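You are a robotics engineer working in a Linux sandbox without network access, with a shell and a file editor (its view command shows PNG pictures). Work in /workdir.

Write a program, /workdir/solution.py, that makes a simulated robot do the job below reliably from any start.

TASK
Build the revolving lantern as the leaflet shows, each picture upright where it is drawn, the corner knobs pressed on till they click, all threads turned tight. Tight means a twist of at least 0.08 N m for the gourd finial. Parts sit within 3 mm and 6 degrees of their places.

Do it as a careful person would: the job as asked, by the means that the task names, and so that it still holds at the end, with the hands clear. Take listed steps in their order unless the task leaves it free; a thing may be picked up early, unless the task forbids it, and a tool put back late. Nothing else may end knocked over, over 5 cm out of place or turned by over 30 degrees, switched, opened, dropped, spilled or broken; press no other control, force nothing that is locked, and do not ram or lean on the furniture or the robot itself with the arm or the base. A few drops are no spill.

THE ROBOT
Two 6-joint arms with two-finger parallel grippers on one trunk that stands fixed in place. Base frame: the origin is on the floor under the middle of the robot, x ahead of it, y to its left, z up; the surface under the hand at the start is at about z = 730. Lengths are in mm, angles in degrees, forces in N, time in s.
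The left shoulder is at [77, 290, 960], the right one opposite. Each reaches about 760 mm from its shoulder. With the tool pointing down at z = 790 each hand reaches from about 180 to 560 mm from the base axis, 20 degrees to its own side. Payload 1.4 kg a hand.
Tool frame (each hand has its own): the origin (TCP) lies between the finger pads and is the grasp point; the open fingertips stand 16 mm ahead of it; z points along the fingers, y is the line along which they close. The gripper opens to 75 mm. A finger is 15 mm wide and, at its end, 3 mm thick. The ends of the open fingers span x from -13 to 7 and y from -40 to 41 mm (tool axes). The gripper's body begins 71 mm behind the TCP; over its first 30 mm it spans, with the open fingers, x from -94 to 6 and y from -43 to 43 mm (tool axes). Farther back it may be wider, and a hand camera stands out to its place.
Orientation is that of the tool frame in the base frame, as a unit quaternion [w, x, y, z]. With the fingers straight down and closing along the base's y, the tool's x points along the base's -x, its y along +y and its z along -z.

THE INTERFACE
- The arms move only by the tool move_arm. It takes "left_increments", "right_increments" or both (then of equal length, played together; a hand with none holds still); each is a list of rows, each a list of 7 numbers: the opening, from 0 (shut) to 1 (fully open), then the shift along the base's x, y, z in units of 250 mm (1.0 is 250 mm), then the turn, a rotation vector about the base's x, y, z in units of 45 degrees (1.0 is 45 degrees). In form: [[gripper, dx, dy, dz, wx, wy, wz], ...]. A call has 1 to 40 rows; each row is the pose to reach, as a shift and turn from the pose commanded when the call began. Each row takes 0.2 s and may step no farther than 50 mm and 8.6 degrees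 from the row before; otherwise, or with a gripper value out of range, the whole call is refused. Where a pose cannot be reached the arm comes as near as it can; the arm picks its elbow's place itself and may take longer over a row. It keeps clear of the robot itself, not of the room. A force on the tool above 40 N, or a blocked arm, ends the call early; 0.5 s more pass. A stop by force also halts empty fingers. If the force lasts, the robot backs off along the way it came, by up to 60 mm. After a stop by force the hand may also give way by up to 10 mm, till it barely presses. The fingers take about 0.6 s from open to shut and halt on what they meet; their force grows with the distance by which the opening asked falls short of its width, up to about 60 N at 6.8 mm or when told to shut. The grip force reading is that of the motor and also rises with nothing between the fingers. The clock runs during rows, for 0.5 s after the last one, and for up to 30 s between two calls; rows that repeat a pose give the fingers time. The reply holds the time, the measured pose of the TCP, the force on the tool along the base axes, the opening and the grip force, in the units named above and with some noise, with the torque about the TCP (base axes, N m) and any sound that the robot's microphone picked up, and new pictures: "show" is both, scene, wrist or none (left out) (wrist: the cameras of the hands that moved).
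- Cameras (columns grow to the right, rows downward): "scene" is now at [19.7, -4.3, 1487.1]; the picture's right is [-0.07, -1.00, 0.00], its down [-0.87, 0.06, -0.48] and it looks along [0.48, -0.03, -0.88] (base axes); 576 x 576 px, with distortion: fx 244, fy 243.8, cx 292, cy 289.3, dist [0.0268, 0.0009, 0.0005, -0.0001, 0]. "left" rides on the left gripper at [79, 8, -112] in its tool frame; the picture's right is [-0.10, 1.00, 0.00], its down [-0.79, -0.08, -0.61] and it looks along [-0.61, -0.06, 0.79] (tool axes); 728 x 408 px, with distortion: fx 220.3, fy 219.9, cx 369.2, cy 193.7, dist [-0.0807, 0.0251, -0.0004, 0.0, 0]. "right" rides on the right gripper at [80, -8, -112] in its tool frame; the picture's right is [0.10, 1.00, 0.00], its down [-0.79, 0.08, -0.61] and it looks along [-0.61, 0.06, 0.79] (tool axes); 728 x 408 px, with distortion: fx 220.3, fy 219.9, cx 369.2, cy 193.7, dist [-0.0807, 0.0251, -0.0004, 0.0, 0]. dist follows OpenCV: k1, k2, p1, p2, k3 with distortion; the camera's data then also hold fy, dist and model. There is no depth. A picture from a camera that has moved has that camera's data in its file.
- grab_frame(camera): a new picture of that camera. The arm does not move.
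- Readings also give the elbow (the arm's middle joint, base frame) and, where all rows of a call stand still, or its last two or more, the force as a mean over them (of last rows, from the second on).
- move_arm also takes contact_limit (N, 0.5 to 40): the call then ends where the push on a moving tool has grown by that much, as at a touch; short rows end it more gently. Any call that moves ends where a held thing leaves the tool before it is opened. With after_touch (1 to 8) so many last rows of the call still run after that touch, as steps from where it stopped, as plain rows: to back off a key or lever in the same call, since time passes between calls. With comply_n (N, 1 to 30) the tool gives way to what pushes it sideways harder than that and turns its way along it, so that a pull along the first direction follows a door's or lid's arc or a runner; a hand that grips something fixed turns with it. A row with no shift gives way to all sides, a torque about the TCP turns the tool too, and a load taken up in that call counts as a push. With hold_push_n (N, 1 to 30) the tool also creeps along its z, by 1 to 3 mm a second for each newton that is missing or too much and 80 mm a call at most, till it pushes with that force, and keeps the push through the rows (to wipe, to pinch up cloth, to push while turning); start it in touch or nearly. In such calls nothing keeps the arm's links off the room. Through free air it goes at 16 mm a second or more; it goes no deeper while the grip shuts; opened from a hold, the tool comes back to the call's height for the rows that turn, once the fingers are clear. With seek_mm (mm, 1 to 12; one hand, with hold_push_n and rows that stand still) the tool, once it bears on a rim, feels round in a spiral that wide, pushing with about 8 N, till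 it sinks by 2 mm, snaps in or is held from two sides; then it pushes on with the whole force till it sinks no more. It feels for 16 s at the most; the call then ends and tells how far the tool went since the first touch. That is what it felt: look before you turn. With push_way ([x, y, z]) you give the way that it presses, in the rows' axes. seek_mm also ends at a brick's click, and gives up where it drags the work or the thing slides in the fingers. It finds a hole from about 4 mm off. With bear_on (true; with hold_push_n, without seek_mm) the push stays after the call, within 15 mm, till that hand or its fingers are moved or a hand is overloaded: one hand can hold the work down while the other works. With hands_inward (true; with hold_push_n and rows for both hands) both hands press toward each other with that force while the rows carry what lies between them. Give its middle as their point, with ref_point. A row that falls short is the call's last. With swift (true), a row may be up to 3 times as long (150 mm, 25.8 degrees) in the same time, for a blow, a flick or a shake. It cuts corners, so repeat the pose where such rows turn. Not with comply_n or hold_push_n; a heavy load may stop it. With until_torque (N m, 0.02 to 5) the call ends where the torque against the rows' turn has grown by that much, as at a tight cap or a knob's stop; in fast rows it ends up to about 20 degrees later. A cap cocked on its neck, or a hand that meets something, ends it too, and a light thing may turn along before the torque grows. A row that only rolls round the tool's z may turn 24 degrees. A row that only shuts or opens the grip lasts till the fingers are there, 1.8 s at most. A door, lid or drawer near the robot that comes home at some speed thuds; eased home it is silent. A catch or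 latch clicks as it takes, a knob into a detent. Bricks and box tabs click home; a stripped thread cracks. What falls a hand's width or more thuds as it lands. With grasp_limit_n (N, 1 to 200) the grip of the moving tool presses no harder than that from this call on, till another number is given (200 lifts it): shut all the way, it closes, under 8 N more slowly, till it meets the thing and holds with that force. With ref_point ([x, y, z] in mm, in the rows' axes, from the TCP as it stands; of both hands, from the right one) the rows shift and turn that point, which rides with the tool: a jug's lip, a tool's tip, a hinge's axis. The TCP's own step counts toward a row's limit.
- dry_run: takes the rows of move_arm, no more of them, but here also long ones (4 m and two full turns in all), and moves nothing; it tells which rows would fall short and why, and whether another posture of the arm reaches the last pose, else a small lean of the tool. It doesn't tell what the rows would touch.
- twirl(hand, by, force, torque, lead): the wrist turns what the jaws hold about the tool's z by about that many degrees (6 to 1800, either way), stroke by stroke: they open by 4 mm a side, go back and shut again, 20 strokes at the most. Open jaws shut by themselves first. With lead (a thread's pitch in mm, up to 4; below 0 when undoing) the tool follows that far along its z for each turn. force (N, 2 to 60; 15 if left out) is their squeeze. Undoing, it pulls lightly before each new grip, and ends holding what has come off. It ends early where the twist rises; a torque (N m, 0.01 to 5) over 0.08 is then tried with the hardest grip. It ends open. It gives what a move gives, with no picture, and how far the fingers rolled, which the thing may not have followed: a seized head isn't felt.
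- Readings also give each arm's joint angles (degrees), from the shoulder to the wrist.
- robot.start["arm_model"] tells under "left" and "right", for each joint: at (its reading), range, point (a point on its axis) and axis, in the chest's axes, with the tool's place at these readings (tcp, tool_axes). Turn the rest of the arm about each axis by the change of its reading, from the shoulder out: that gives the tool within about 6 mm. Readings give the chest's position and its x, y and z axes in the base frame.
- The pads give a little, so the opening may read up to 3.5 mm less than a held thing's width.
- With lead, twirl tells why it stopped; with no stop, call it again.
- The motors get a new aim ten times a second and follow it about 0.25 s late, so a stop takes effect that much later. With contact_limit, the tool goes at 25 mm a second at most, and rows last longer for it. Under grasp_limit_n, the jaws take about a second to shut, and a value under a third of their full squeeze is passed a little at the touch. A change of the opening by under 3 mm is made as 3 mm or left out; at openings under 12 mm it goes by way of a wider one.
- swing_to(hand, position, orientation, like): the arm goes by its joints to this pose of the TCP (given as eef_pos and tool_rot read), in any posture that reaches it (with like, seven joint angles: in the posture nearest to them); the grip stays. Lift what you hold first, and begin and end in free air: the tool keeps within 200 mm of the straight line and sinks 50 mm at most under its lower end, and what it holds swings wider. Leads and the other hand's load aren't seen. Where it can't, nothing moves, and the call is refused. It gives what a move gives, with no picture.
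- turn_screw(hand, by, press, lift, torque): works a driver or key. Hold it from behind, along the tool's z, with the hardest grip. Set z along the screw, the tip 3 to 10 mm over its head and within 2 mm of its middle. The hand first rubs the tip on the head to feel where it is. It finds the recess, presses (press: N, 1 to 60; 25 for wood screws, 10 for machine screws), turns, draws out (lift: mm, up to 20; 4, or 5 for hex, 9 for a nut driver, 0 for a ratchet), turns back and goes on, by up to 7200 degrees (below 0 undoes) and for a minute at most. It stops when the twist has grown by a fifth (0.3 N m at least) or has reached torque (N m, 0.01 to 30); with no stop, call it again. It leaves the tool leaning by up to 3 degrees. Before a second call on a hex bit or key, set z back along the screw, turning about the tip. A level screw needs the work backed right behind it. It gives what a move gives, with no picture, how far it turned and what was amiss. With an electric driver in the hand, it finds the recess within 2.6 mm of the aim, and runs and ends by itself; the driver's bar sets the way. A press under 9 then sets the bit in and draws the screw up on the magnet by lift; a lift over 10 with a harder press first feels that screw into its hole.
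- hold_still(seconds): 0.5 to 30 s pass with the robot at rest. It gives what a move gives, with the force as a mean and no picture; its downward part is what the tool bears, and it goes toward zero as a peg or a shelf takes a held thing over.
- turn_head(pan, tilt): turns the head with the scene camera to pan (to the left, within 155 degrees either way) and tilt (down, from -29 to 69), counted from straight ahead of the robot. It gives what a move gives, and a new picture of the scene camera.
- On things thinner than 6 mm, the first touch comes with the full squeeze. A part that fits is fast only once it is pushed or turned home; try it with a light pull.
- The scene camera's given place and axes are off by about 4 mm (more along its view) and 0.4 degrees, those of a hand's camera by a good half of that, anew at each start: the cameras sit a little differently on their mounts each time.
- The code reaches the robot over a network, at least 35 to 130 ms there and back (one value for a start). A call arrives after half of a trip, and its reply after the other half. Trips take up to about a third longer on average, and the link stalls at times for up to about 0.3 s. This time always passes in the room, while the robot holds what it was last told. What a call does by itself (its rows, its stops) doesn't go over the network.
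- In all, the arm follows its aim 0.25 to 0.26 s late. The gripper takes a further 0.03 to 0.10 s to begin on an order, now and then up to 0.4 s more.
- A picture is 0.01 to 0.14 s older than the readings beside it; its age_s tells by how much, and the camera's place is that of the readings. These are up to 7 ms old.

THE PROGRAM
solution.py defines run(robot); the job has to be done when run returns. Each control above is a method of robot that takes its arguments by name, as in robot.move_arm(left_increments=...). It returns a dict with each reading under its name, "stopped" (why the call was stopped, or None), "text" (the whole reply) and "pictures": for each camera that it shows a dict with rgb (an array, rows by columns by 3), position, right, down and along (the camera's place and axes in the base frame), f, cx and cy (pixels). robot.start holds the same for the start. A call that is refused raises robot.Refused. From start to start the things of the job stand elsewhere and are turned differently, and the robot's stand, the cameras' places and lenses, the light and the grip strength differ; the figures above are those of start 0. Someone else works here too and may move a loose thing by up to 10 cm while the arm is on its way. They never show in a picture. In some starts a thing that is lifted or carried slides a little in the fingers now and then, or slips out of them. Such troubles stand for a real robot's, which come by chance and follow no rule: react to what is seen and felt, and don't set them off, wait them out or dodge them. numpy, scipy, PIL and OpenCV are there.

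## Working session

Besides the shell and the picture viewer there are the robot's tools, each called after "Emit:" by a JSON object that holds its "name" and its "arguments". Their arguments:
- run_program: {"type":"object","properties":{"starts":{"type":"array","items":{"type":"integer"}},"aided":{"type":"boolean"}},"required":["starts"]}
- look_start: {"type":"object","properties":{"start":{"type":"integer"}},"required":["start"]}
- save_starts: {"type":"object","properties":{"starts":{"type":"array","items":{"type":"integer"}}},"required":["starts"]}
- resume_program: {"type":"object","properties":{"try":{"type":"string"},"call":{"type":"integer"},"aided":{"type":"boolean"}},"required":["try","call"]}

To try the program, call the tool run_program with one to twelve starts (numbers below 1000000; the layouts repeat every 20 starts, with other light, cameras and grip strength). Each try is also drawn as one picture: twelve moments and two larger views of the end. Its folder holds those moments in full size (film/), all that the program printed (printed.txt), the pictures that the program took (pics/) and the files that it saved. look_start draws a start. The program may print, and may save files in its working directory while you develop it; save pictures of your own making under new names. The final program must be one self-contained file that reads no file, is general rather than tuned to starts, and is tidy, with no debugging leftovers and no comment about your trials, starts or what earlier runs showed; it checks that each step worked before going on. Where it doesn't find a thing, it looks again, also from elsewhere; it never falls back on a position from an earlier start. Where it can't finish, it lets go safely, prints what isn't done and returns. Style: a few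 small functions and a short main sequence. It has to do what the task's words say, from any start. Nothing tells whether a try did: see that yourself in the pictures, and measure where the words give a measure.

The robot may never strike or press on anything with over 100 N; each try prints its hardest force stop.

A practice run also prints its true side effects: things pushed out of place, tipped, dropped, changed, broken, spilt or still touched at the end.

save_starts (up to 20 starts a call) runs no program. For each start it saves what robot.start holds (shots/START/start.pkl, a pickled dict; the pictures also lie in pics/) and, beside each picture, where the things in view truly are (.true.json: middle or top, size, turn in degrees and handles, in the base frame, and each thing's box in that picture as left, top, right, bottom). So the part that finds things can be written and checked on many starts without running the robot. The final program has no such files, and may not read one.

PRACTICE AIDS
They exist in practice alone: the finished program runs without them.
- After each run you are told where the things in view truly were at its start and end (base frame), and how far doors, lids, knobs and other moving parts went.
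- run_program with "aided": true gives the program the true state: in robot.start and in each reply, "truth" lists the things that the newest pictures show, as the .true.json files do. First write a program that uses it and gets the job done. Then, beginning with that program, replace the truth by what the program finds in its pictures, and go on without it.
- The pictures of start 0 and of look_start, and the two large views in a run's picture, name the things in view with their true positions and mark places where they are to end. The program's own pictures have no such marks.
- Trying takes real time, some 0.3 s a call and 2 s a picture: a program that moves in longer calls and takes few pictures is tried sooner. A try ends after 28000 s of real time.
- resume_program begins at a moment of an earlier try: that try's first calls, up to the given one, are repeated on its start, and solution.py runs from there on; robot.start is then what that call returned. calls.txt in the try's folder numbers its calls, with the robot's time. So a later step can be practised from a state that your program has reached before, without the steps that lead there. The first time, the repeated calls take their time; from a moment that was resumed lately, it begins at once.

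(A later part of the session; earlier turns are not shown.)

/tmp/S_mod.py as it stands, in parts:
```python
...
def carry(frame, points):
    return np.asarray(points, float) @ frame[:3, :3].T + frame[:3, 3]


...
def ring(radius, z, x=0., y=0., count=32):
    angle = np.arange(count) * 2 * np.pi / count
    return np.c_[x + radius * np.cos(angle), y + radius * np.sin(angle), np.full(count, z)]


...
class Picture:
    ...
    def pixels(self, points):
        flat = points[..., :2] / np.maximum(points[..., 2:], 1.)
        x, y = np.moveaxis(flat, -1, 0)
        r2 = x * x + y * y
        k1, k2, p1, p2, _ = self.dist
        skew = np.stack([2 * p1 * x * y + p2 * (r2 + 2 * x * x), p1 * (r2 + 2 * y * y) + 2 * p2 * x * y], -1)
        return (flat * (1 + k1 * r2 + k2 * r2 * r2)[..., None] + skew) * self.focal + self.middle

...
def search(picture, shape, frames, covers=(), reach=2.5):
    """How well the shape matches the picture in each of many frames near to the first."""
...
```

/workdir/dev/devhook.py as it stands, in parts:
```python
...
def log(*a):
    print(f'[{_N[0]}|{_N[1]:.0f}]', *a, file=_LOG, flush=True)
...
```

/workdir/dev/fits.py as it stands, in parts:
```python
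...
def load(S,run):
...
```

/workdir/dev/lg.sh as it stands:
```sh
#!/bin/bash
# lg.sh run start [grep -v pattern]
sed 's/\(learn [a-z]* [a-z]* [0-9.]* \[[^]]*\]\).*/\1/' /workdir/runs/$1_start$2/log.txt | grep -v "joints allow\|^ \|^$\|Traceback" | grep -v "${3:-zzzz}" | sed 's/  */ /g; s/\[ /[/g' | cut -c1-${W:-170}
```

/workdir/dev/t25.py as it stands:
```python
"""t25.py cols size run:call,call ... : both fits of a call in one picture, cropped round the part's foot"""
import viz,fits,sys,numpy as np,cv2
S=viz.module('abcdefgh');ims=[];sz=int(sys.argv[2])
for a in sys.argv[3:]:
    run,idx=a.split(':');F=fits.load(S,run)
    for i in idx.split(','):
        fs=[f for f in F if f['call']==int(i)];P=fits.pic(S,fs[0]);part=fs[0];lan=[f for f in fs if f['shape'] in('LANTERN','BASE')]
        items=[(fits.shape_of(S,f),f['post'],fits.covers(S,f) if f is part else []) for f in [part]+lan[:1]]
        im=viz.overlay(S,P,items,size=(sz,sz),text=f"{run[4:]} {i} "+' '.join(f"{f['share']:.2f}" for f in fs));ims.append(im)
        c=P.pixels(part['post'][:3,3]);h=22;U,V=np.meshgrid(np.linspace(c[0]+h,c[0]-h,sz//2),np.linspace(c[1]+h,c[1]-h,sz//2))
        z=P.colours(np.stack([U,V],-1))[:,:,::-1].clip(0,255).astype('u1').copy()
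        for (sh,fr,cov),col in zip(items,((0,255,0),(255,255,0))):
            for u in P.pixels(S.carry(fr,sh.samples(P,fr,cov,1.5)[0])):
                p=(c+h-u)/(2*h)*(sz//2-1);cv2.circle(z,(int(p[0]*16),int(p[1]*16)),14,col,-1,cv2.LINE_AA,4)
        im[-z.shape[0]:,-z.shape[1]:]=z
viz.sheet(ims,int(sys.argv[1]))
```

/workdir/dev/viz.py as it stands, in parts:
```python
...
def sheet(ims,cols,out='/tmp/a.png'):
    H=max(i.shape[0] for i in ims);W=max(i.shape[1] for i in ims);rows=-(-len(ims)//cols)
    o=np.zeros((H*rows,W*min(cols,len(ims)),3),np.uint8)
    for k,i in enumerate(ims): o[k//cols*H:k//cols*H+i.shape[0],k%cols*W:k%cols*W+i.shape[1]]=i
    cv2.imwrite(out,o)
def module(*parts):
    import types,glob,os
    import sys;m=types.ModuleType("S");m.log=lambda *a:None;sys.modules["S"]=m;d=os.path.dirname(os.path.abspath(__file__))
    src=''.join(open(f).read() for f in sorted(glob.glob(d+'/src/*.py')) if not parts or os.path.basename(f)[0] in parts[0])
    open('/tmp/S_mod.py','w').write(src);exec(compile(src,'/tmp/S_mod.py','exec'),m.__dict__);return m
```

View /tmp/a.png

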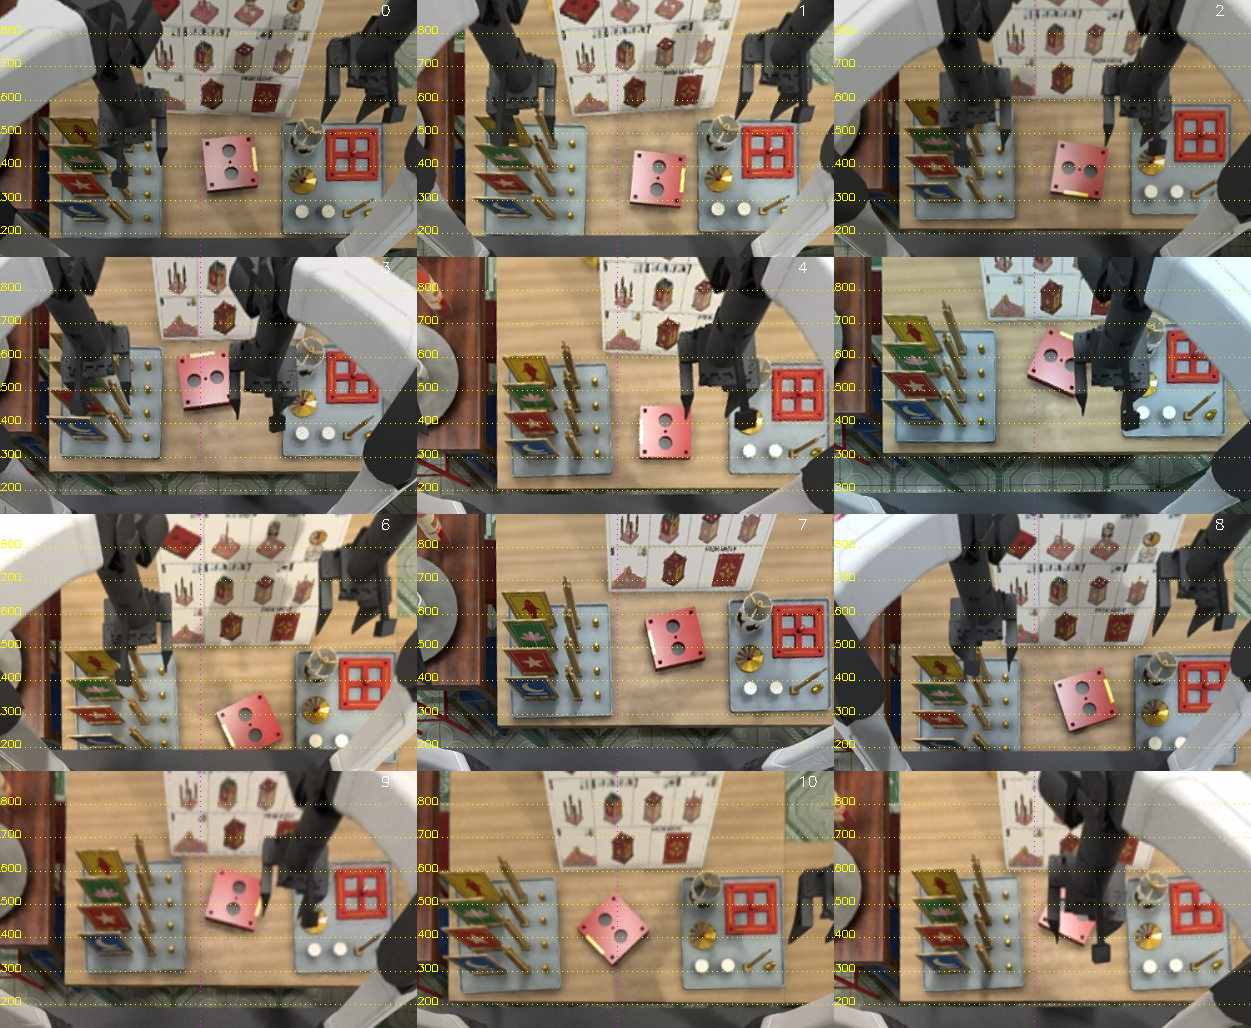

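```bash
cd /workdir/dev; ./lg.sh 036 6 | awk -F'[[|]' '$2>=63 && $2<=112' | cut -c1-140; python3 cmp.py 036 6 candle over,hover,END | head -14
```

```text
[63|140] identified 15 of 19 missing ['finial', 'knob']
[63|140] ===== candle
[65|140] plan 73 pitch 15 [4.26 0. 32.18] yaws -1 0 [-12.12 22.47 138.82 33.93 92.87 -9.53]
[65|140] swing right 22 30 0 8
[67|144] locate 0.92 [6.23 5.3 0.08 -0. 0. -0. ]
[68|147] stoop [-1.23 4.62 2.76 -7.18 -1.11 -1.56] [-0.03 0.01 -0.11 -0.07 -0.27 -0.01]
[68|147] at grip 14.0 [1.19 0.53 -0.15]
[69|147] locate 0.88 [0.54 0.45 -0.28 -0.01 0.03 -0. ]
[70|151] stoop [-1.23 5.02 2.4 -7.22 -1.11 -1.57] [-0.22 0.01 -0.32 -0. -0.27 -0.18]
[70|151] at grip 0 [1.44 -0.76 0.19]
[71|153] gripped candle 37.1 10.8 [1.31 0.8 0.61]
[73|156] learn right slip 0.76 [-0.21 0.2 -0.18 -0.01 0.26 0. ]
[73|156] learn right slip 0.77 [-0.46 0.2 0.73 -0.01 2.76 0. ]
[73|156] swing right 17 22 0 15
[75|160] learn right slip 0.31 [-4.02 -0.76 -0.56 -0. -0.35 0. ]
[75|160] learn right slip 0.65 [-0.46 0.52 2.34 -0. 1.92 0.01]
[75|160] learn right site 0.98 [344.48 -63.37 0.1 ]
[75|160] over [2.81 -0.76 47.26]
[76|164] stoop [-1.06 2.96 1.7 -4.47 -2.34 -1.05] [0.09 0.59 -0.51 0.48 -0.27 0.24]
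[76|164] lower [0. 0. 17.] lag [1.76 -0.73 1.56] [0.17 -0.61 0.2 ] [0.6, -0.6, 2.4]
[77|164] learn right slip 0.34 [-3.78 -0.46 -0.79 0. -0.28 -0. ]
[77|164] learn right slip 0.71 [-0.84 0.45 3.41 -0.01 3.09 -0. ]
[77|164] learn right site 0.97 [344.12 -62.94 0.21]
[77|164] hover [1.51 -1.7 19.43]
[78|168] stoop [-1.07 3.17 1.36 -4.37 -2.35 -1.01] [0. 0.11 -0. -0.15 -0.23 0. ]
[78|168] lower [0. 0. 6.] lag [-1.2 -0.24 -0.55] [-0.21 -0.1 0.04] [-1.2, -0.1, 2.5]
[79|170] lower [0. 0. -1.] lag [-1.5 0.45 4.66] [-0.09 -0.06 0.07] [-1.3, -0.5, 4.1]
[80|170] learn right slip 0.77 [-0.08 0.25 1.05 -0.01 -0.32 -0.01]
[80|170] learn right slip 0.82 [-1.2 0.08 5.09 0. 2.33 -0. ]
[80|170] learn right site 0.94 [343.94 -62.66 0.18]
[80|170] END False [0.84 -0.29 1.5 ] [-0.14 -3.44 0.08]
[85|179] learn right site 0.98 [344.33 -63.28 0.16]
[85|179] locate 0.92 [-0.74 -0.73 1.03 0.41 -0.19 0.01]
[85|179] inspect right candle 0.92 [-0.74 -0.73 1.03] [0.41 -0.19 0.01]
[85|179] ===== candle
[87|179] plan 73 pitch 25 [5.62 0. 31.31] yaws 1 90 [-23.7 35.09 123.09 45.27 99.82 -20.75]
[87|179] swing right 22 27 0 14
[89|185] locate 1.0 [-0.15 -1.94 0.9 0. 0.01 -0. ]
[90|188] stoop [-2.13 2.43 3.64 -6.68 -1.19 -1.75] [0.12 0.05 -0.25 0. 0.03 0.16]
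[90|188] at grip 14.0 [1.66 -0.27 -0.01]
[91|188] locate 0.85 [-0.35 0.83 0.85 0. 0. -0. ]
[92|192] stoop [-2.17 2.73 3.36 -6.7 -1.17 -1.8 ] [0.28 0.01 -0.28 0.06 0.19 0.27]
[92|192] at grip 0 [0.68 -0.1 0.32]
[93|194] gripped candle 37.1 14.2 [0.46 0.05 0.58]
[95|197] learn right slip 0.6 [-0.36 0.07 0.2 0.01 0.02 -0. ]
[95|197] learn right slip 0.66 [-0.5 0.02 2.07 0. 4. -0. ]
[96|197] swing left 22 35 0 17
[97|202] lookout 150 185 160
[97|202] swing right 19 21 837 25
[99|208] learn right slip 1.0 [-0.15 0.09 1.17 0.02 -0.23 -0. ]
[99|208] learn right site 0.8 [344.1 -63.01 0.04]
[100|208] learn left site 0.81 [343.73 -65.72 0.05]
[100|208] learn right slip 0.0 [-0.15 0.09 1.17 0.02 -0.23 -0. ]
[100|208] learn right slip 0.0 [-0.15 0.09 1.17 0.02 -0.23 -0. ]
[100|208] over [0.32 1.18 43.76]
[101|213] stoop [-1.06 2.53 1.21 -4.44 -2.3 -2.02] [0.08 0.21 0.1 0.11 0.03 -0.16]
[101|213] lower [0. 0. 17.] lag [1.29 0.98 1.12] [0.33 -0.33 -0.23] [0.6, -1.0, 1.9]
[102|213] learn right slip 0.98 [0.01 -0.01 1.31 0.01 -0.3 -0. ]
[102|213] learn right site 0.76 [343.64 -62.58 0.16]
[103|213] learn left site 0.99 [343.61 -65.72 0.16]
[103|213] learn right slip 0.0 [0.01 -0.01 1.31 0.01 -0.3 -0. ]
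[103|213] learn right slip 0.0 [0.01 -0.01 1.31 0.01 -0.3 -0. ]
[103|213] hover [1.96 0.64 18.32]
[104|218] stoop [-1.03 2.58 1.12 -4.56 -2.13 -1.37] [-0.13 0.56 0.57 -1.23 -0.59 0.03]
[104|218] lower [0. 0. 6.] lag [0.51 -0.69 6.44] [-0.45 -0.33 0.36] [0.1, 3.9, 5.4]
[105|218] learn right slip 1.0 [-0.05 0.02 1.2 0.01 -0.31 -0. ]
[105|218] learn right site 0.73 [343.63 -62.3 0.11]
[106|218] learn left site 0.88 [343.55 -65.82 0.23]
[106|218] learn right slip 0.0 [-0.05 0.02 1.2 0.01 -0.31 -0. ]
[106|218] learn right slip 0.0 [-0.05 0.02 1.2 0.01 -0.31 -0. ]
[106|218] END False [0.47 -1.11 12.73] [-0.45 -0.34 0.39]
[106|218] STUCK
[107|223] stoop [-1.03 2.56 1.14 -4.57 -2.13 -1.37] [-0.09 0.67 0.14 -0.94 -0.31 0.23]
[107|223] lower [0. 0. 6.] lag [-0.98 -0.87 5.31] [-0.29 -0.03 0.4 ] [-1.7, 0.0, 4.6]
[108|223] learn right slip 0.94 [0.51 0.26 -0.23 0.01 0.17 -0. ]
[108|223] learn right site 0.72 [343.45 -62.52 0.1 ]
[109|223] learn left site 0.96 [343.54 -65.72 0.27]
[109|223] learn right slip 0.0 [0.51 0.26 -0.23 0.01 0.17 -0. ]
[109|223] learn right slip 0.0 [0.51 0.26 -0.23 0.01 0.17 -0. ]
[109|223] END False [-1.07 -0.19 9.63] [-0.76 -0.03 0.43]
[109|223] STUCK
[110|227] stoop [-1.04 2.58 1.16 -4.58 -2.14 -1.37] [-0.17 0.69 -0.06 -0.6 -0.42 0.08]
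[110|227] lower [0.07 -0.8 6. ] lag [-0.45 -0.14 4.53] [-0.25 -0.28 0.38] [-1.5, -0.2, 3.9]
[111|227] learn right slip 0.98 [0.62 0.24 -0.28 0. 0.27 0. ]
[111|227] learn right site 0.74 [343.5 -62.32 0.08]
[112|227] learn left site 0.97 [343.51 -65.68 0.34]
[112|227] learn right slip 0.0 [0.62 0.24 -0.28 0. 0.27 0. ]
[112|227] learn right slip 0.0 [0.62 0.24 -0.28 0. 0.27 0. ]
[112|227] END False [-0.5 -1.17 10.7 ] [-0.37 -0.27 0.4 ]
[112|227] STUCK
6 75 candle over est [ 2.8 -0.8 47.3] true [ 4. -1. 45.] tilt 1 err [-1.2  0.2  2.3] rl.31 rl.65 ri.98
6 77 candle hover est [ 1.5 -1.7 19.4] true [ 3. -2. 16.] tilt 2 err [-1.5  0.3  3.4] rl.34 rl.71 ri.97
6 80 candle END est [ 0.8 -0.3  1.5] true [0. 0. 0.] tilt 2 err [ 0.8 -0.3  1.5] rl.77 rl.82 ri.94
6 100 candle over est [ 0.3  1.2 43.8] true [ 1.  1. 41.] tilt 1 err [-0.7  0.2  2.8] rl.00 ri.80 li.81 rl.00 rl.00
6 103 candle hover est [ 2.   0.6 18.3] true [ 2.  1. 15.] tilt 1 err [-0.  -0.4  3.3] rl.98 ri.76 li.99 rl.00 rl.00
6 106 candle END est [ 0.5 -1.1 12.7] true [ 1. -1.  9.] tilt 2 err [-0.5 -0.1  3.7] rl.00 ri.73 li.88 rl.00 rl.00
6 109 candle END est [-1.1 -0.2  9.6] true [-1. -1.  7.] tilt 8 err [-0.1  0.8  2.6] rl.94 ri.72 li.96 rl.00 rl.00
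6 112 candle END est [-0.5 -1.2 10.7] true [ 0. -3.  7.] tilt 9 err [-0.5  1.8  3.7] rl.98 ri.74 li.97 rl.00 rl.00
6 115 candle END est [-0.  -0.1  9.1] true [ 0. -2.  4.] tilt 13 err [-0.   1.9  5.1] rl.84 ri.72 li.98 rl.00 rl.00
6 118 candle END est [-0.4 -0.1 10.7] true [ 0. -3.  4.] tilt 13 err [-0.4  2.9  6.7] rl.81 ri.69 li.97 rl.00 rl.00
6 121 candle END est [ 0.5 -0.4 10.7] true [ 1. -3.  4.] tilt 14 err [-0.5  2.6  6.7] rl.80 rl.90 ri.71 li.97 rl.00 rl.00
6 125 candle END est [-0.8 -2.1  6. ] true [-1. -1.  0.] tilt 0 err [ 0.2 -1.1  6. ] rl.51 rl.93 ri.69 li.91 rl.00 rl.00
6 129 candle END est [-0.9 -0.5  9.1] true [-1. -4.  7.] tilt 8 err [0.1 3.5 2.1] rl.40 rl.79 ri.69 li.94 rl.00 rl.00
6 132 candle END est [ 0.8 -3.3 12.4] true [ 1. -3.  5.] tilt 12 err [-0.2 -0.3  7.4] rl.31 rl.90 ri.78 li.90 rl.00 rl.00Exception ignored on flushing sys.stdout:
BrokenPipeError: [Errno 32] Broken pipe
```

```bash
cd /workdir/dev; python3 t25.py 4 330 036_start6:76,77,79,80,98,99,101,102,104,105
```

```text
Traceback (most recent call last):
  File "/workdir/dev/t25.py", line 7, in <module>
    fs=[f for f in F if f['call']==int(i)];P=fits.pic(S,fs[0]);part=fs[0];lan=[f for f in fs if f['shape'] in('LANTERN','BASE')]
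                                                        ~~^^^
IndexError: list index out of range
```

View /tmp/a.png

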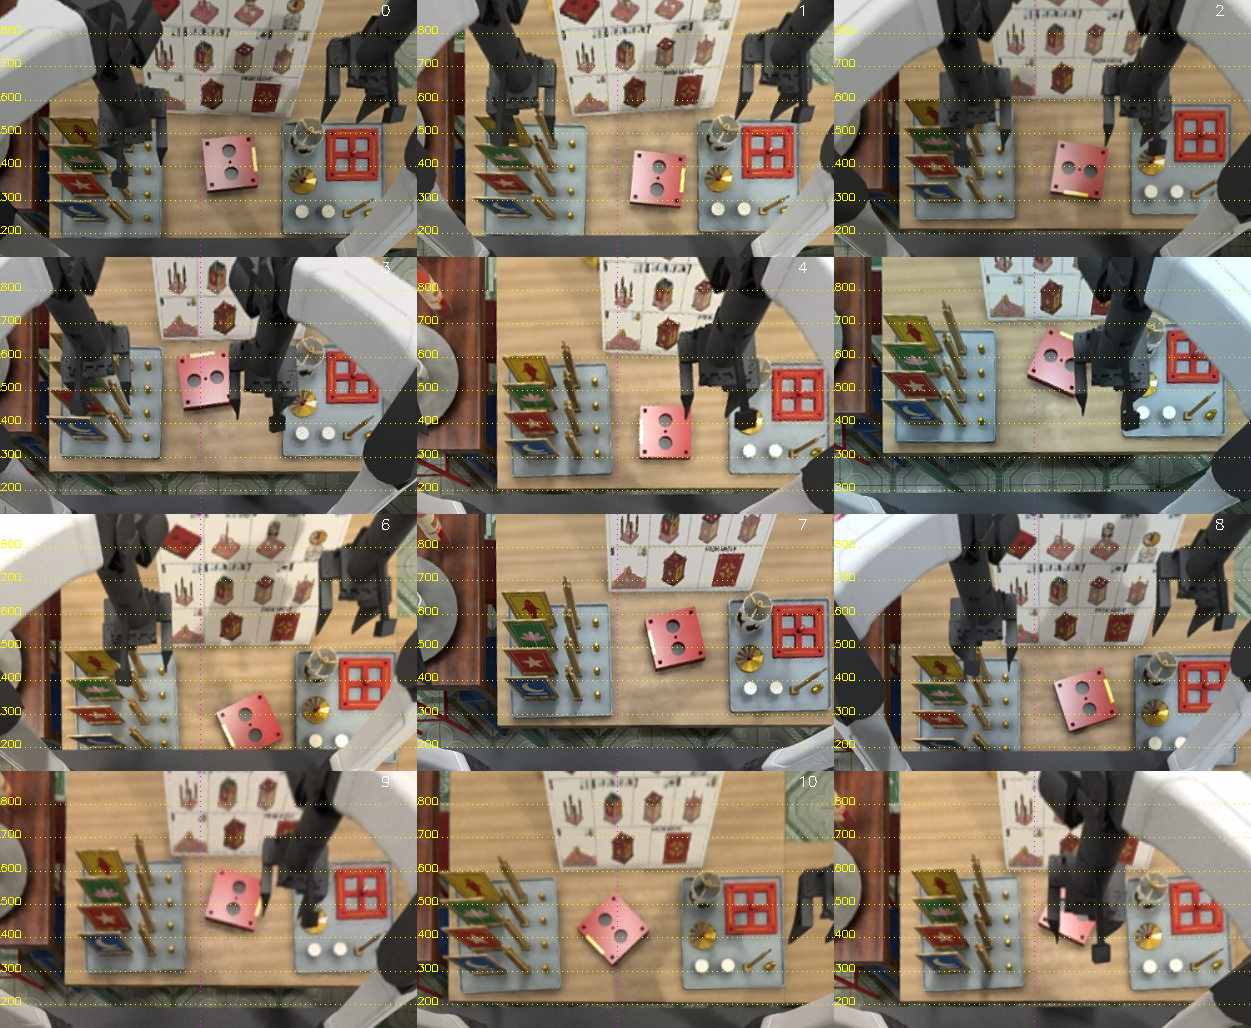

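```bash
cd /workdir/dev; cat t25.py; python3 - <<'P'
import viz,fits,cv2,numpy as np
S=viz.module('abcdefgh');F=fits.load(S,'036_start6');ims=[]
for c in (77,99,100,102,103,105,106,125):
    fs=[f for f in F if f['call']==c];f=fs[0];P=fits.pic(S,f)
    g=[f for f in fs if f['shape']=='CANDLE'][-1];u=P.pixels(S.carry(g['post'],[(0,0,12)]))[0].astype(int)
    r=60 if g['post'][2,3]<200 else 36
    im=cv2.getRectSubPix(P.rgb[:,:,::-1].clip(0,255).astype('u1').copy(),(2*r,2*r),tuple(map(float,u)));k=310/2/r;im=cv2.resize(im,(310,310),interpolation=cv2.INTER_CUBIC)
    for z in (1.5,25):
        for p in P.pixels(S.carry(g['post'],S.ring(19,z))): cv2.circle(im,tuple(((p-u+r)*k).astype(int).tolist()),1,(0,255,0),-1)
    im=cv2.rotate(im,cv2.ROTATE_180);cv2.putText(im,str(c),(3,14),0,.5,(0,255,255));ims.append(im)
viz.sheet(ims,4)
P
```

```text
"""t25.py cols size run:call,call ... : both fits of a call in one picture, cropped round the part's foot"""
import viz,fits,sys,numpy as np,cv2
S=viz.module('abcdefgh');ims=[];sz=int(sys.argv[2])
for a in sys.argv[3:]:
    run,idx=a.split(':');F=fits.load(S,run)
    for i in idx.split(','):
        fs=[f for f in F if f['call']==int(i)];P=fits.pic(S,fs[0]);part=fs[0];lan=[f for f in fs if f['shape'] in('LANTERN','BASE')]
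        items=[(fits.shape_of(S,f),f['post'],fits.covers(S,f) if f is part else []) for f in [part]+lan[:1]]
        im=viz.overlay(S,P,items,size=(sz,sz),text=f"{run[4:]} {i} "+' '.join(f"{f['share']:.2f}" for f in fs));ims.append(im)
        c=P.pixels(part['post'][:3,3]);h=22;U,V=np.meshgrid(np.linspace(c[0]+h,c[0]-h,sz//2),np.linspace(c[1]+h,c[1]-h,sz//2))
        z=P.colours(np.stack([U,V],-1))[:,:,::-1].clip(0,255).astype('u1').copy()
        for (sh,fr,cov),col in zip(items,((0,255,0),(255,255,0))):
            for u in P.pixels(S.carry(fr,sh.samples(P,fr,cov,1.5)[0])):
                p=(c+h-u)/(2*h)*(sz//2-1);cv2.circle(z,(int(p[0]*16),int(p[1]*16)),14,col,-1,cv2.LINE_AA,4)
        im[-z.shape[0]:,-z.shape[1]:]=z
viz.sheet(ims,int(sys.argv[1]))
```

View /tmp/a.png

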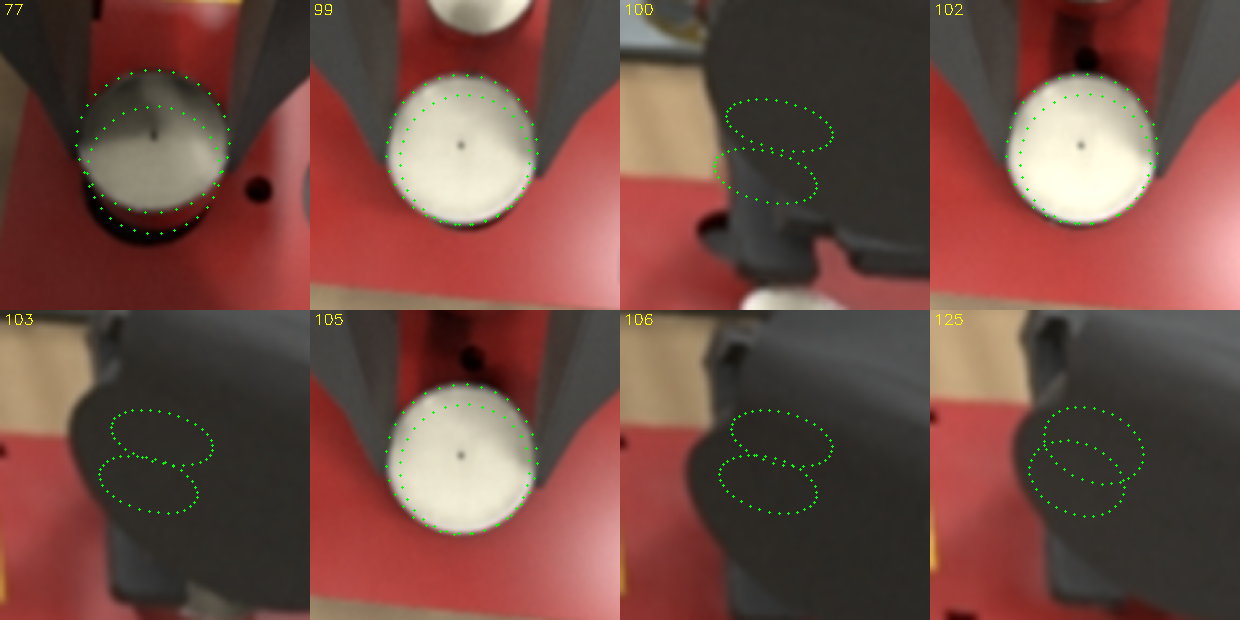

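```bash
cd /workdir/dev; python3 cmp.py 036 2,4,5,7,9,11 post hover,END 2>/dev/null | sed 's/  */ /g; s/\[ /[/g' | cut -c1-125 | head -100
```

```text
2 234 post hover est [0.4 2.1 18.5] true [0. -2. 15.] tilt 1 err [0.4 4.2 3.5] ll.78 ll.77 li.00
2 236 post END est [-3. 3.7 15.2] true [-1. -1. 11.] tilt 2 err [-2. 4.7 4.2] ll.83 li.00
2 239 post END est [0.2 -0.6 1.4] true [0. -1. 2.] tilt 1 err [0.2 0.4 -0.6] ll.77 ll.76 li.00
2 262 post hover est [1.8 -0.3 17.1] true [2. 0. 17.] tilt 0 err [-0.2 -0.3 0.1] ll.82 li.81 ri.81 ll.85
2 265 post END est [-0.5 0.1 9.7] true [0. 0. 9.] tilt 0 err [-0.5 0.1 0.7] ll.84 li.81 ri.79 ll.80 ll.84
2 270 post END est [0.4 -0.7 0.8] true [0. 0. 1.] tilt 0 err [0.4 -0.7 -0.2] ll.84 li.81 ri.76 ll.81
2 294 post hover est [0.2 -1. 16.9] true [0. -1. 17.] tilt 1 err [0.2 -0. -0.1] ll.89 li.70 ri.78 ll.75 ll.84
2 299 post END est [-1.2 0.7 0.6] true [-1. 1. 0.] tilt 0 err [-0.2 -0.3 0.6] ll.90 li.64 ri.78 ll.94
2 323 post hover est [0.4 2.7 17.4] true [0. 2. 17.] tilt 0 err [0.4 0.7 0.4] ll.78 ll.79 li.72 ri.80 ll.84
2 328 post END est [-0.2 0.4 0.6] true [0. 0. 0.] tilt 0 err [-0.2 0.4 0.6] ll.77 ll.75 li.76 ri.81 ll.94
4 221 post hover est [2.7 2.3 21.6] true [2. -0.1 19. ] tilt 1 err [0.7 2.4 2.6] ll.87 li.00
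4 223 post hover est [-0. -0.6 17.4] true [-0.1 -2.1 15. ] tilt 0 err [0. 1.5 2.4] ll.86 li.00
4 227 post END est [0.2 2. 2.4] true [-0.1 -1.1 0. ] tilt 1 err [0.3 3.1 2.4] ll.78 ll.85 li.00
4 250 post hover est [1.1 0.3 16.2] true [0.9 0. 16. ] tilt 0 err [0.1 0.3 0.2] ll.89 li.83 ri.85 ll.83
4 253 post END est [-1.6 2.8 12. ] true [-1. 3.1 12. ] tilt 1 err [-0.6 -0.2 -0. ] ll.89 li.76 ri.84 ll.85
4 258 post END est [0.1 -0.4 0.6] true [-0. -0.1 0. ] tilt 0 err [0.2 -0.3 0.6] ll.90 li.79 ri.88 ll.88
4 282 post hover est [-2.8 0.5 15.6] true [-2.9 1. 15. ] tilt 1 err [0.1 -0.5 0.6] ll.70 ll.71 li.83 ri.76 ll.94
4 285 post hover est [1.7 -2.2 18.1] true [1. -2.1 18. ] tilt 0 err [0.7 -0.2 0.1] ll.69 ll.67 li.81 ri.79 ll.91
4 288 post hover est [-0.2 0.8 16.6] true [0.1 2. 17. ] tilt 0 err [-0.3 -1.1 -0.4] ll.74 ll.73 li.88 ri.78 ll.84
4 291 post END est [-1.4 2.5 12.6] true [-0.9 2. 12. ] tilt 1 err [-0.5 0.6 0.6] ll.69 ll.68 li.84 ri.77 ll.91
4 296 post END est [0. -0.6 1.2] true [-0. -0.1 0. ] tilt 0 err [0.1 -0.6 1.2] ll.69 ll.65 li.87 ri.82 ll.93
4 320 post hover est [0.6 1.6 15.1] true [1.1 2. 15. ] tilt 0 err [-0.4 -0.5 0.1] ll.79 ll.77 li.75 ri.83 ll.79 ll.82
4 323 post END est [0.5 -0.8 10.4] true [0. 0.1 11. ] tilt 0 err [0.4 -0.9 -0.6] ll.74 ll.73 li.74 ri.82 ll.83
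4 328 post END est [-0.1 0.8 -5.5] true [0. 0.1 0. ] tilt 0 err [-0.2 0.8 -5.5] ll.69 ll.76 li.73 ri.82 ll.68 ll.00
5 302 post hover est [-4.4 1.3 19.8] true [-4. 1. 19.] tilt 0 err [-0.4 0.3 0.8] ll.81 li.91 ri.78 ll.65 ll.68
5 305 post hover est [3.8 -0.9 22.7] true [4. -1. 22.] tilt 0 err [-0.2 0.1 0.7] ll.83 li.00 ri.78 ll.75 ll.73
5 308 post hover est [-1.1 1.3 15.6] true [-1. 1. 16.] tilt 1 err [-0.1 0.3 -0.4] ll.90 li.00 ri.78 ll.70 ll.68
5 311 post END est [1.2 -0.9 11.1] true [1. 0. 11.] tilt 0 err [0.2 -0.9 0.1] ll.91 li.97 ri.83 ll.66 ll.67
5 316 post END est [0.3 0.3 0.4] true [1. 0. 0.] tilt 0 err [-0.7 0.3 0.4] ll.86 li.00 ri.76 ll.63 ll.59
5 341 post hover est [2.8 -1. 29.1] true [2. 0. 29.] tilt 1 err [0.8 -1. 0.1] ll.80 li.86 ri.82 ll.85
5 344 post hover est [-1.3 -0.7 24.1] true [-1. 0. 24.] tilt 1 err [-0.3 -0.7 0.1] ll.82 li.85 ri.84 ll.85
5 347 post hover est [2. 0.3 21.6] true [2. 1. 21.] tilt 1 err [0. -0.7 0.6] ll.78 ll.79 li.81 ri.82 ll.88
5 350 post END est [0.2 -0.2 10.3] true [0. 1. 10.] tilt 1 err [0.2 -1.2 0.3] ll.80 li.79 ri.86 ll.89
5 353 post END est [-2.1 6.5 11.6] true [-2. 3. 12.] tilt 2 err [-0.1 3.5 -0.4] ll.82 li.86 ri.81 ll.92
5 358 post END est [0.3 -0.3 -0.1] true [0. 0. 0.] tilt 0 err [0.3 -0.3 -0.1] ll.77 ll.78 li.82 ri.85 ll.84
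5 384 post hover est [2.5 -2.6 26.8] true [2. -2. 27.] tilt 1 err [0.5 -0.6 -0.2] ll.88 li.77 ri.82 ll.86
5 387 post hover est [-1.3 0. 19.2] true [-1. 1. 19.] tilt 1 err [-0.3 -1. 0.2] ll.89 li.72 ri.81 ll.81
5 390 post END est [2.1 0.1 11.9] true [2. 1. 12.] tilt 1 err [0.1 -0.9 -0.1] ll.90 li.82 ri.81 ll.83
5 393 post END est [2.1 -1.3 12.2] true [2. 0. 12.] tilt 1 err [0.1 -1.3 0.2] ll.88 li.81 ri.83 ll.84
5 397 post END est [-0.8 0.1 2. ] true [-1. 1. 2.] tilt 1 err [0.2 -0.9 0. ] ll.84 li.70 ri.82 ll.93
5 423 post hover est [1.2 1.1 19. ] true [2. 1. 17.] tilt 0 err [-0.8 0.1 2. ] ll.78 ll.79 li.77 ri.78 ll.74 ll.75
5 428 post END est [-1.1 0.4 1.6] true [-1. 0. 0.] tilt 0 err [-0.1 0.4 1.6] ll.75 ll.77 li.79 ri.77 ll.60 ll.47
7 273 post hover est [2.1 -2.2 20.3] true [1. -1. 20.] tilt 1 err [1.1 -1.2 0.3] ll.88 li.00
7 275 post hover est [-0.1 0.5 20.1] true [-1. -1. 18.] tilt 1 err [0.9 1.5 2.1] ll.91 li.00
7 277 post END est [-2.1 -0.1 12.2] true [-1. -2. 12.] tilt 2 err [-1.1 1.9 0.2] ll.85 li.00
7 279 post END est [0. 1.3 11.8] true [0. 2. 12.] tilt 0 err [0. -0.7 -0.2] ll.88 li.00
7 283 post END est [0.2 -5.9 0.7] true [0. 0. 0.] tilt 0 err [0.2 -5.9 0.7] ll.80 li.79
7 286 post END est [1.6 6.3 12.3] true [1. 3. 12.] tilt 2 err [0.6 3.3 0.3] ll.76 ll.90 li.00
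7 288 post END est [-0.8 3.8 12.3] true [-2. 2. 12.] tilt 1 err [1.2 1.8 0.3] ll.73 ll.84 li.00
7 292 post END est [0.6 1.9 0.4] true [0. 1. 0.] tilt 1 err [0.6 0.9 0.4] ll.79 ll.90 li.00
9 281 post hover est [0.5 -2.6 20. ] true [0. -3. 18.] tilt 1 err [0.5 0.4 2. ] ll.88 li.00
9 283 post END est [0.2 0.6 11.8] true [0. 0. 10.] tilt 0 err [0.2 0.6 1.8] ll.77 ll.82 li.00
9 285 post END est [0.6 2.4 12.1] true [0. -1. 11.] tilt 0 err [0.6 3.4 1.1] ll.79 ll.79 li.00
9 287 post END est [0.8 -0.4 14.7] true [1. -3. 12.] tilt 1 err [-0.2 2.6 2.7] ll.81 li.00
9 289 post END est [2. 1.2 13.3] true [2. 0. 12.] tilt 0 err [-0. 1.2 1.3] ll.77 ll.79 li.93
9 293 post END est [-0.2 0.4 0.9] true [-1. -1. 0.] tilt 0 err [0.8 1.4 0.9] ll.85 li.00
11 250 post hover est [2.6 0.7 21.6] true [1.1 -3.9 18. ] tilt 2 err [1.4 4.6 3.6] ll.78 ll.79 li.00
11 252 post hover est [-1.9 0.7 15.8] true [-2.9 -4. 12. ] tilt 1 err [1. 4.7 3.8] ll.74 ll.79 li.00
11 254 post END est [-3.8 2.3 15.5] true [-2.9 -3. 12. ] tilt 2 err [-0.9 5.3 3.5] ll.75 ll.82 li.00
11 256 post END est [2.4 1.1 12.9] true [2.1 -1.9 12. ] tilt 1 err [0.3 3.1 0.9] ll.78 ll.79 li.00
11 258 post END est [-3.7 1.6 12.1] true [-2.9 -1. 11. ] tilt 2 err [-0.8 2.6 1.1] ll.84 li.00
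11 260 post END est [4.1 -1.8 10.7] true [3.1 -2.9 12. ] tilt 2 err [1. 1.1 -1.3] ll.81 li.00
11 262 post END est [-2.6 2.1 12.1] true [-1.9 -1. 12. ] tilt 2 err [-0.6 3.1 0.1] ll.83 li.00
11 264 post END est [3.6 -1.4 11.4] true [3.1 -3.9 12. ] tilt 2 err [0.5 2.5 -0.6] ll.85 li.00
11 266 post END est [-0.9 2.9 11.7] true [-0.9 -1. 11. ] tilt 3 err [0. 3.9 0.7] ll.85 li.97
11 268 post END est [0.6 -1.3 10.9] true [0.1 -4. 10. ] tilt 3 err [0.4 2.7 0.9] ll.81 li.00
11 270 post END est [2.3 -0.7 12.5] true [2.1 -3.9 12. ] tilt 3 err [0.2 3.3 0.5] ll.83 li.00
11 274 post END est [-0.1 1.4 2.3] true [-0.9 -4. 0. ] tilt 3 err [0.8 5.4 2.3] ll.83 li.00
```

```bash
cd /workdir/dev; cat > t37.py <<'P'
import re,glob,sys,numpy as np
np.set_printoptions(precision=2,suppress=True,linewidth=200,sign=' ')
allr=[]
for d in sorted(glob.glob(f'/workdir/runs/{sys.argv[1]}_start*')):
    L=open(d+'/log.txt').read().split('\n');side=None;rows={'left':[],'right':[]};name=''
    for i,l in enumerate(L):
        if '=====' in l: name=l.split('===== ')[1]
        m=re.search(r'learn (\w+) slip|swing (\w+)',l)
        if name: side='left' if name.split()[-1] in('post','panel','knob') else 'right'
        if 'stoop' in l and name:
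            a=[np.array(x.split(),float) for x in re.findall(r'\[([^]|]*)\]',l)];n=L[i+1]
            free='at grip' in n and not 'at grip 0' in n or 'lower' in n and any('hover' in x for x in L[i+2:i+10]) and not any('END' in x or 'lower' in x for x in L[i+2:i+2+[j for j,x in enumerate(L[i+2:i+10]) if 'hover' in x][0]])
            if free: rows[side].append((name,'lower' in n,a[0],a[1]))
    for s,R in rows.items():
        if len(R)<4: continue
        M=np.array([r[2] for r in R]);E=np.array([r[3] for r in R])*np.sign(M)
        print(d[-7:],s[0],len(R),'short mean',E.mean(0),'sd',E.std(0))
        if len(sys.argv)>2 and d.endswith('t'+sys.argv[2]):
            for r in R: print('   ',r[0][:6],int(r[1]),r[2],r[3]*np.sign(r[2]))
P
python3 t37.py 036 5
```

```text
_start0 l 4 short mean [ 0.06 -0.15  0.12  0.15 -0.   -0.1 ] sd [ 0.09  0.32  0.18  0.35  0.14  0.14]
_start0 r 11 short mean [ 0.01 -0.2  -0.04  0.06 -0.04 -0.03] sd [ 0.1   0.23  0.2   0.21  0.16  0.12]
start11 l 4 short mean [ 0.07  0.07  0.28  0.23  0.12  0.06] sd [ 0.07  0.09  0.35  0.23  0.11  0.07]
start11 r 12 short mean [ 0.1   0.05 -0.14 -0.09  0.16 -0.  ] sd [ 0.11  0.18  0.33  0.3   0.16  0.09]
_start2 l 19 short mean [ 0.    0.01  0.02 -0.02  0.13 -0.03] sd [ 0.09  0.24  0.17  0.2   0.18  0.2 ]
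_start2 r 10 short mean [ 0.12  0.03 -0.13 -0.05  0.14  0.14] sd [ 0.1   0.19  0.25  0.23  0.14  0.13]
_start3 l 4 short mean [-0.03  0.22 -0.08  0.09 -0.01  0.  ] sd [ 0.06  0.16  0.25  0.16  0.22  0.06]
_start3 r 10 short mean [ 0.15 -0.12  0.14  0.19  0.13  0.07] sd [ 0.13  0.25  0.16  0.2   0.16  0.19]
_start4 l 19 short mean [ 0.06  0.03 -0.1  -0.01  0.06  0.05] sd [ 0.13  0.35  0.32  0.19  0.17  0.18]
_start4 r 11 short mean [ 0.21  0.08 -0.17 -0.13  0.13  0.01] sd [ 0.16  0.14  0.24  0.23  0.16  0.15]
_start5 l 26 short mean [ 0.11  0.59 -0.28 -0.07  0.15 -0.  ] sd [ 0.13  0.68  1.42  0.82  0.24  0.21]
    post 0 [-1.64  6.97 -1.33 -5.04 -1.56 -1.53] [-0.01 -0.76 -0.35 -0.01  0.14  0.18]
    post 1 [-1.01  3.83 -1.   -0.9  -2.67 -1.6 ] [ 0.34  1.02  1.13  0.15  0.27  0.36]
    post 1 [-1.22  1.2   4.4  -4.6  -3.14 -1.63] [ 0.15  0.91  0.13  0.58  0.34  0.16]
    post 1 [-1.23  1.55  3.76 -4.33 -3.15 -1.62] [ 0.13  1.59 -1.83 -0.59  0.25  0.25]
    post 0 [-1.25  3.12  1.68 -5.36 -2.58 -1.46] [ 0.1   0.04  1.12  0.82 -0.21  0.04]
    post 1 [-1.19  2.15  2.51 -3.57 -2.52 -1.5 ] [ 0.05  1.81 -0.46 -0.07  0.13  0.05]
    post 1 [-1.2   2.27  2.34 -3.51 -2.52 -1.51] [ 0.13  1.47 -0.31  0.03 -0.05  0.01]
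    post 1 [-1.13  1.14  4.45 -5.17 -2.38 -1.48] [ 0.05  1.47  0.18  0.46  0.19 -0.04]
    post 0 [-0.97  2.45  1.84 -4.74 -2.46 -1.27] [ 0.05  0.32  2.09  0.98 -0.33 -0.08]
    post 1 [-1.25  2.01  2.62 -4.   -2.59 -1.59] [-0.06  0.74  0.81  0.58 -0.23  0.1 ]
    post 1 [-1.24  2.21  2.28 -3.76 -2.44 -1.09] [-0.08  0.41  0.49  0.36 -0.43 -0.15]
    post 0 [-1.06  2.2   2.16 -6.35 -2.94 -1.86] [ 0.17  0.62  0.56  0.23  0.02  0.27]
    post 1 [-1.16  2.45  2.95 -5.31 -1.97 -1.12] [ 0.01  0.04  0.19  0.16  0.23 -0.07]
    moon p 0 [-3.07  1.18  3.87 -6.6  -1.35 -3.62] [ 0.09 -0.68  0.58 -0.07  0.02 -0.05]
    moon p 1 [-1.14  1.44  4.15 -3.66 -2.15 -1.52] [ 0.32  0.86 -0.94 -0.32  0.33 -0.15]
    moon p 1 [-1.13  1.42  4.16 -3.66 -2.14 -1.52] [ 0.22  0.63 -0.65 -0.06  0.24  0.21]
    carp p 0 [-2.16  1.27  2.11 -2.73 -1.31 -1.24] [ 0.09  1.7  -4.22 -2.64  0.13 -0.36]
    carp p 0 [-2.24  1.75  1.11 -2.58 -1.5  -2.61] [ 0.34  1.42 -4.02 -2.14  0.06  0.02]
    carp p 0 [-2.17  1.35  1.95 -2.66 -1.33 -1.24] [-0.1   0.12 -2.12 -1.31  0.26 -0.22]
    carp p 1 [-1.09  1.06  4.2  -4.51 -2.24 -1.37] [ 0.02 -0.02 -0.33  0.37  0.22  0.09]
    carp p 1 [-1.09  1.    4.27 -4.51 -2.25 -1.35] [ 0.14  0.46 -0.81 -0.3   0.36 -0.16]
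    star p 0 [-3.5   1.38  1.11 -3.42 -1.45 -2.76] [ 0.12  0.32 -0.39 -0.41  0.53 -0.31]
    star p 1 [-1.26  1.31  4.23 -3.07 -3.4  -2.17] [ 0.17  0.11  0.58  0.61  0.47  0.31]
    star p 1 [-1.2   1.13  4.59 -3.61 -3.12 -1.54] [ 0.08 -0.12  0.44  0.6   0.19  0.16]
    lotus  0 [-2.72  1.24  1.82 -3.92 -1.11 -3.14] [-0.03  0.39 -0.03 -0.12  0.24 -0.18]
    lotus  1 [  1.15  -8.04  22.84 -12.72   2.64   1.2 ] [ 0.43  0.57  0.9   0.18  0.48 -0.48]
_start5 r 11 short mean [ 0.09  0.14 -0.35 -0.13  0.15  0.01] sd [ 0.13  0.26  0.6   0.38  0.16  0.12]
    candle 0 [ 0.9   3.76  1.06 -4.41  2.02  0.9 ] [ 0.17 -0.14  0.49  0.13  0.38  0.01]
    candle 1 [ 1.22  2.08  2.77 -5.17  2.83  1.15] [ 0.21  0.09 -0.13 -0.06  0.12  0.  ]
    candle 0 [ 0.92  3.64  1.5  -4.99  2.05  0.93] [ 0.11  0.07 -0.76 -0.28  0.26 -0.12]
    candle 1 [ 1.17  2.66  2.3  -5.21  2.5   1.13] [ 0.21 -0.01  0.09  0.24  0.34  0.11]
    spindl 0 [ 0.89  4.27  1.02 -5.51  2.89  2.02] [ 0.25 -0.22 -0.22  0.09  0.25  0.02]
    spindl 1 [ 1.24  2.68  3.   -5.54  2.43  1.52] [ 0.23 -0.21  0.06  0.11  0.2   0.2 ]
    drum 0 [ 1.06  6.53 -6.84  1.55  3.33  1.62] [ 0.05  0.4   0.42  0.27  0.02  0.11]
    drum 1 [ 1.18  2.38  3.98 -6.11  2.82  1.19] [-0.11  0.25 -0.35  0.05  0.   -0.17]
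    wheel 0 [ 0.72  2.94  1.02 -3.57  2.02  0.73] [-0.01  0.59 -1.32 -0.85 -0.08 -0.15]
    wheel 1 [ 0.97  1.06  4.45 -5.28  2.23  0.95] [-0.07  0.35 -1.26 -0.83 -0.12  0.15]
    wheel 1 [ 0.97  0.98  4.57 -5.32  2.23  0.95] [-0.08  0.34 -0.85 -0.29  0.26 -0.06]
_start6 r 10 short mean [-0.04  0.11 -0.03 -0.01  0.02  0.03] sd [ 0.08  0.22  0.22  0.2   0.14  0.2 ]
_start7 l 4 short mean [ 0.04  0.12  0.19  0.21  0.05  0.07] sd [ 0.04  0.28  0.07  0.08  0.17  0.08]
_start7 r 11 short mean [ 0.01 -0.05 -0.02  0.07  0.13  0.01] sd [ 0.05  0.17  0.28  0.24  0.13  0.16]
_start9 r 11 short mean [ 0.12  0.02 -0.11 -0.08  0.19  0.06] sd [ 0.12  0.22  0.29  0.23  0.22  0.14]
```

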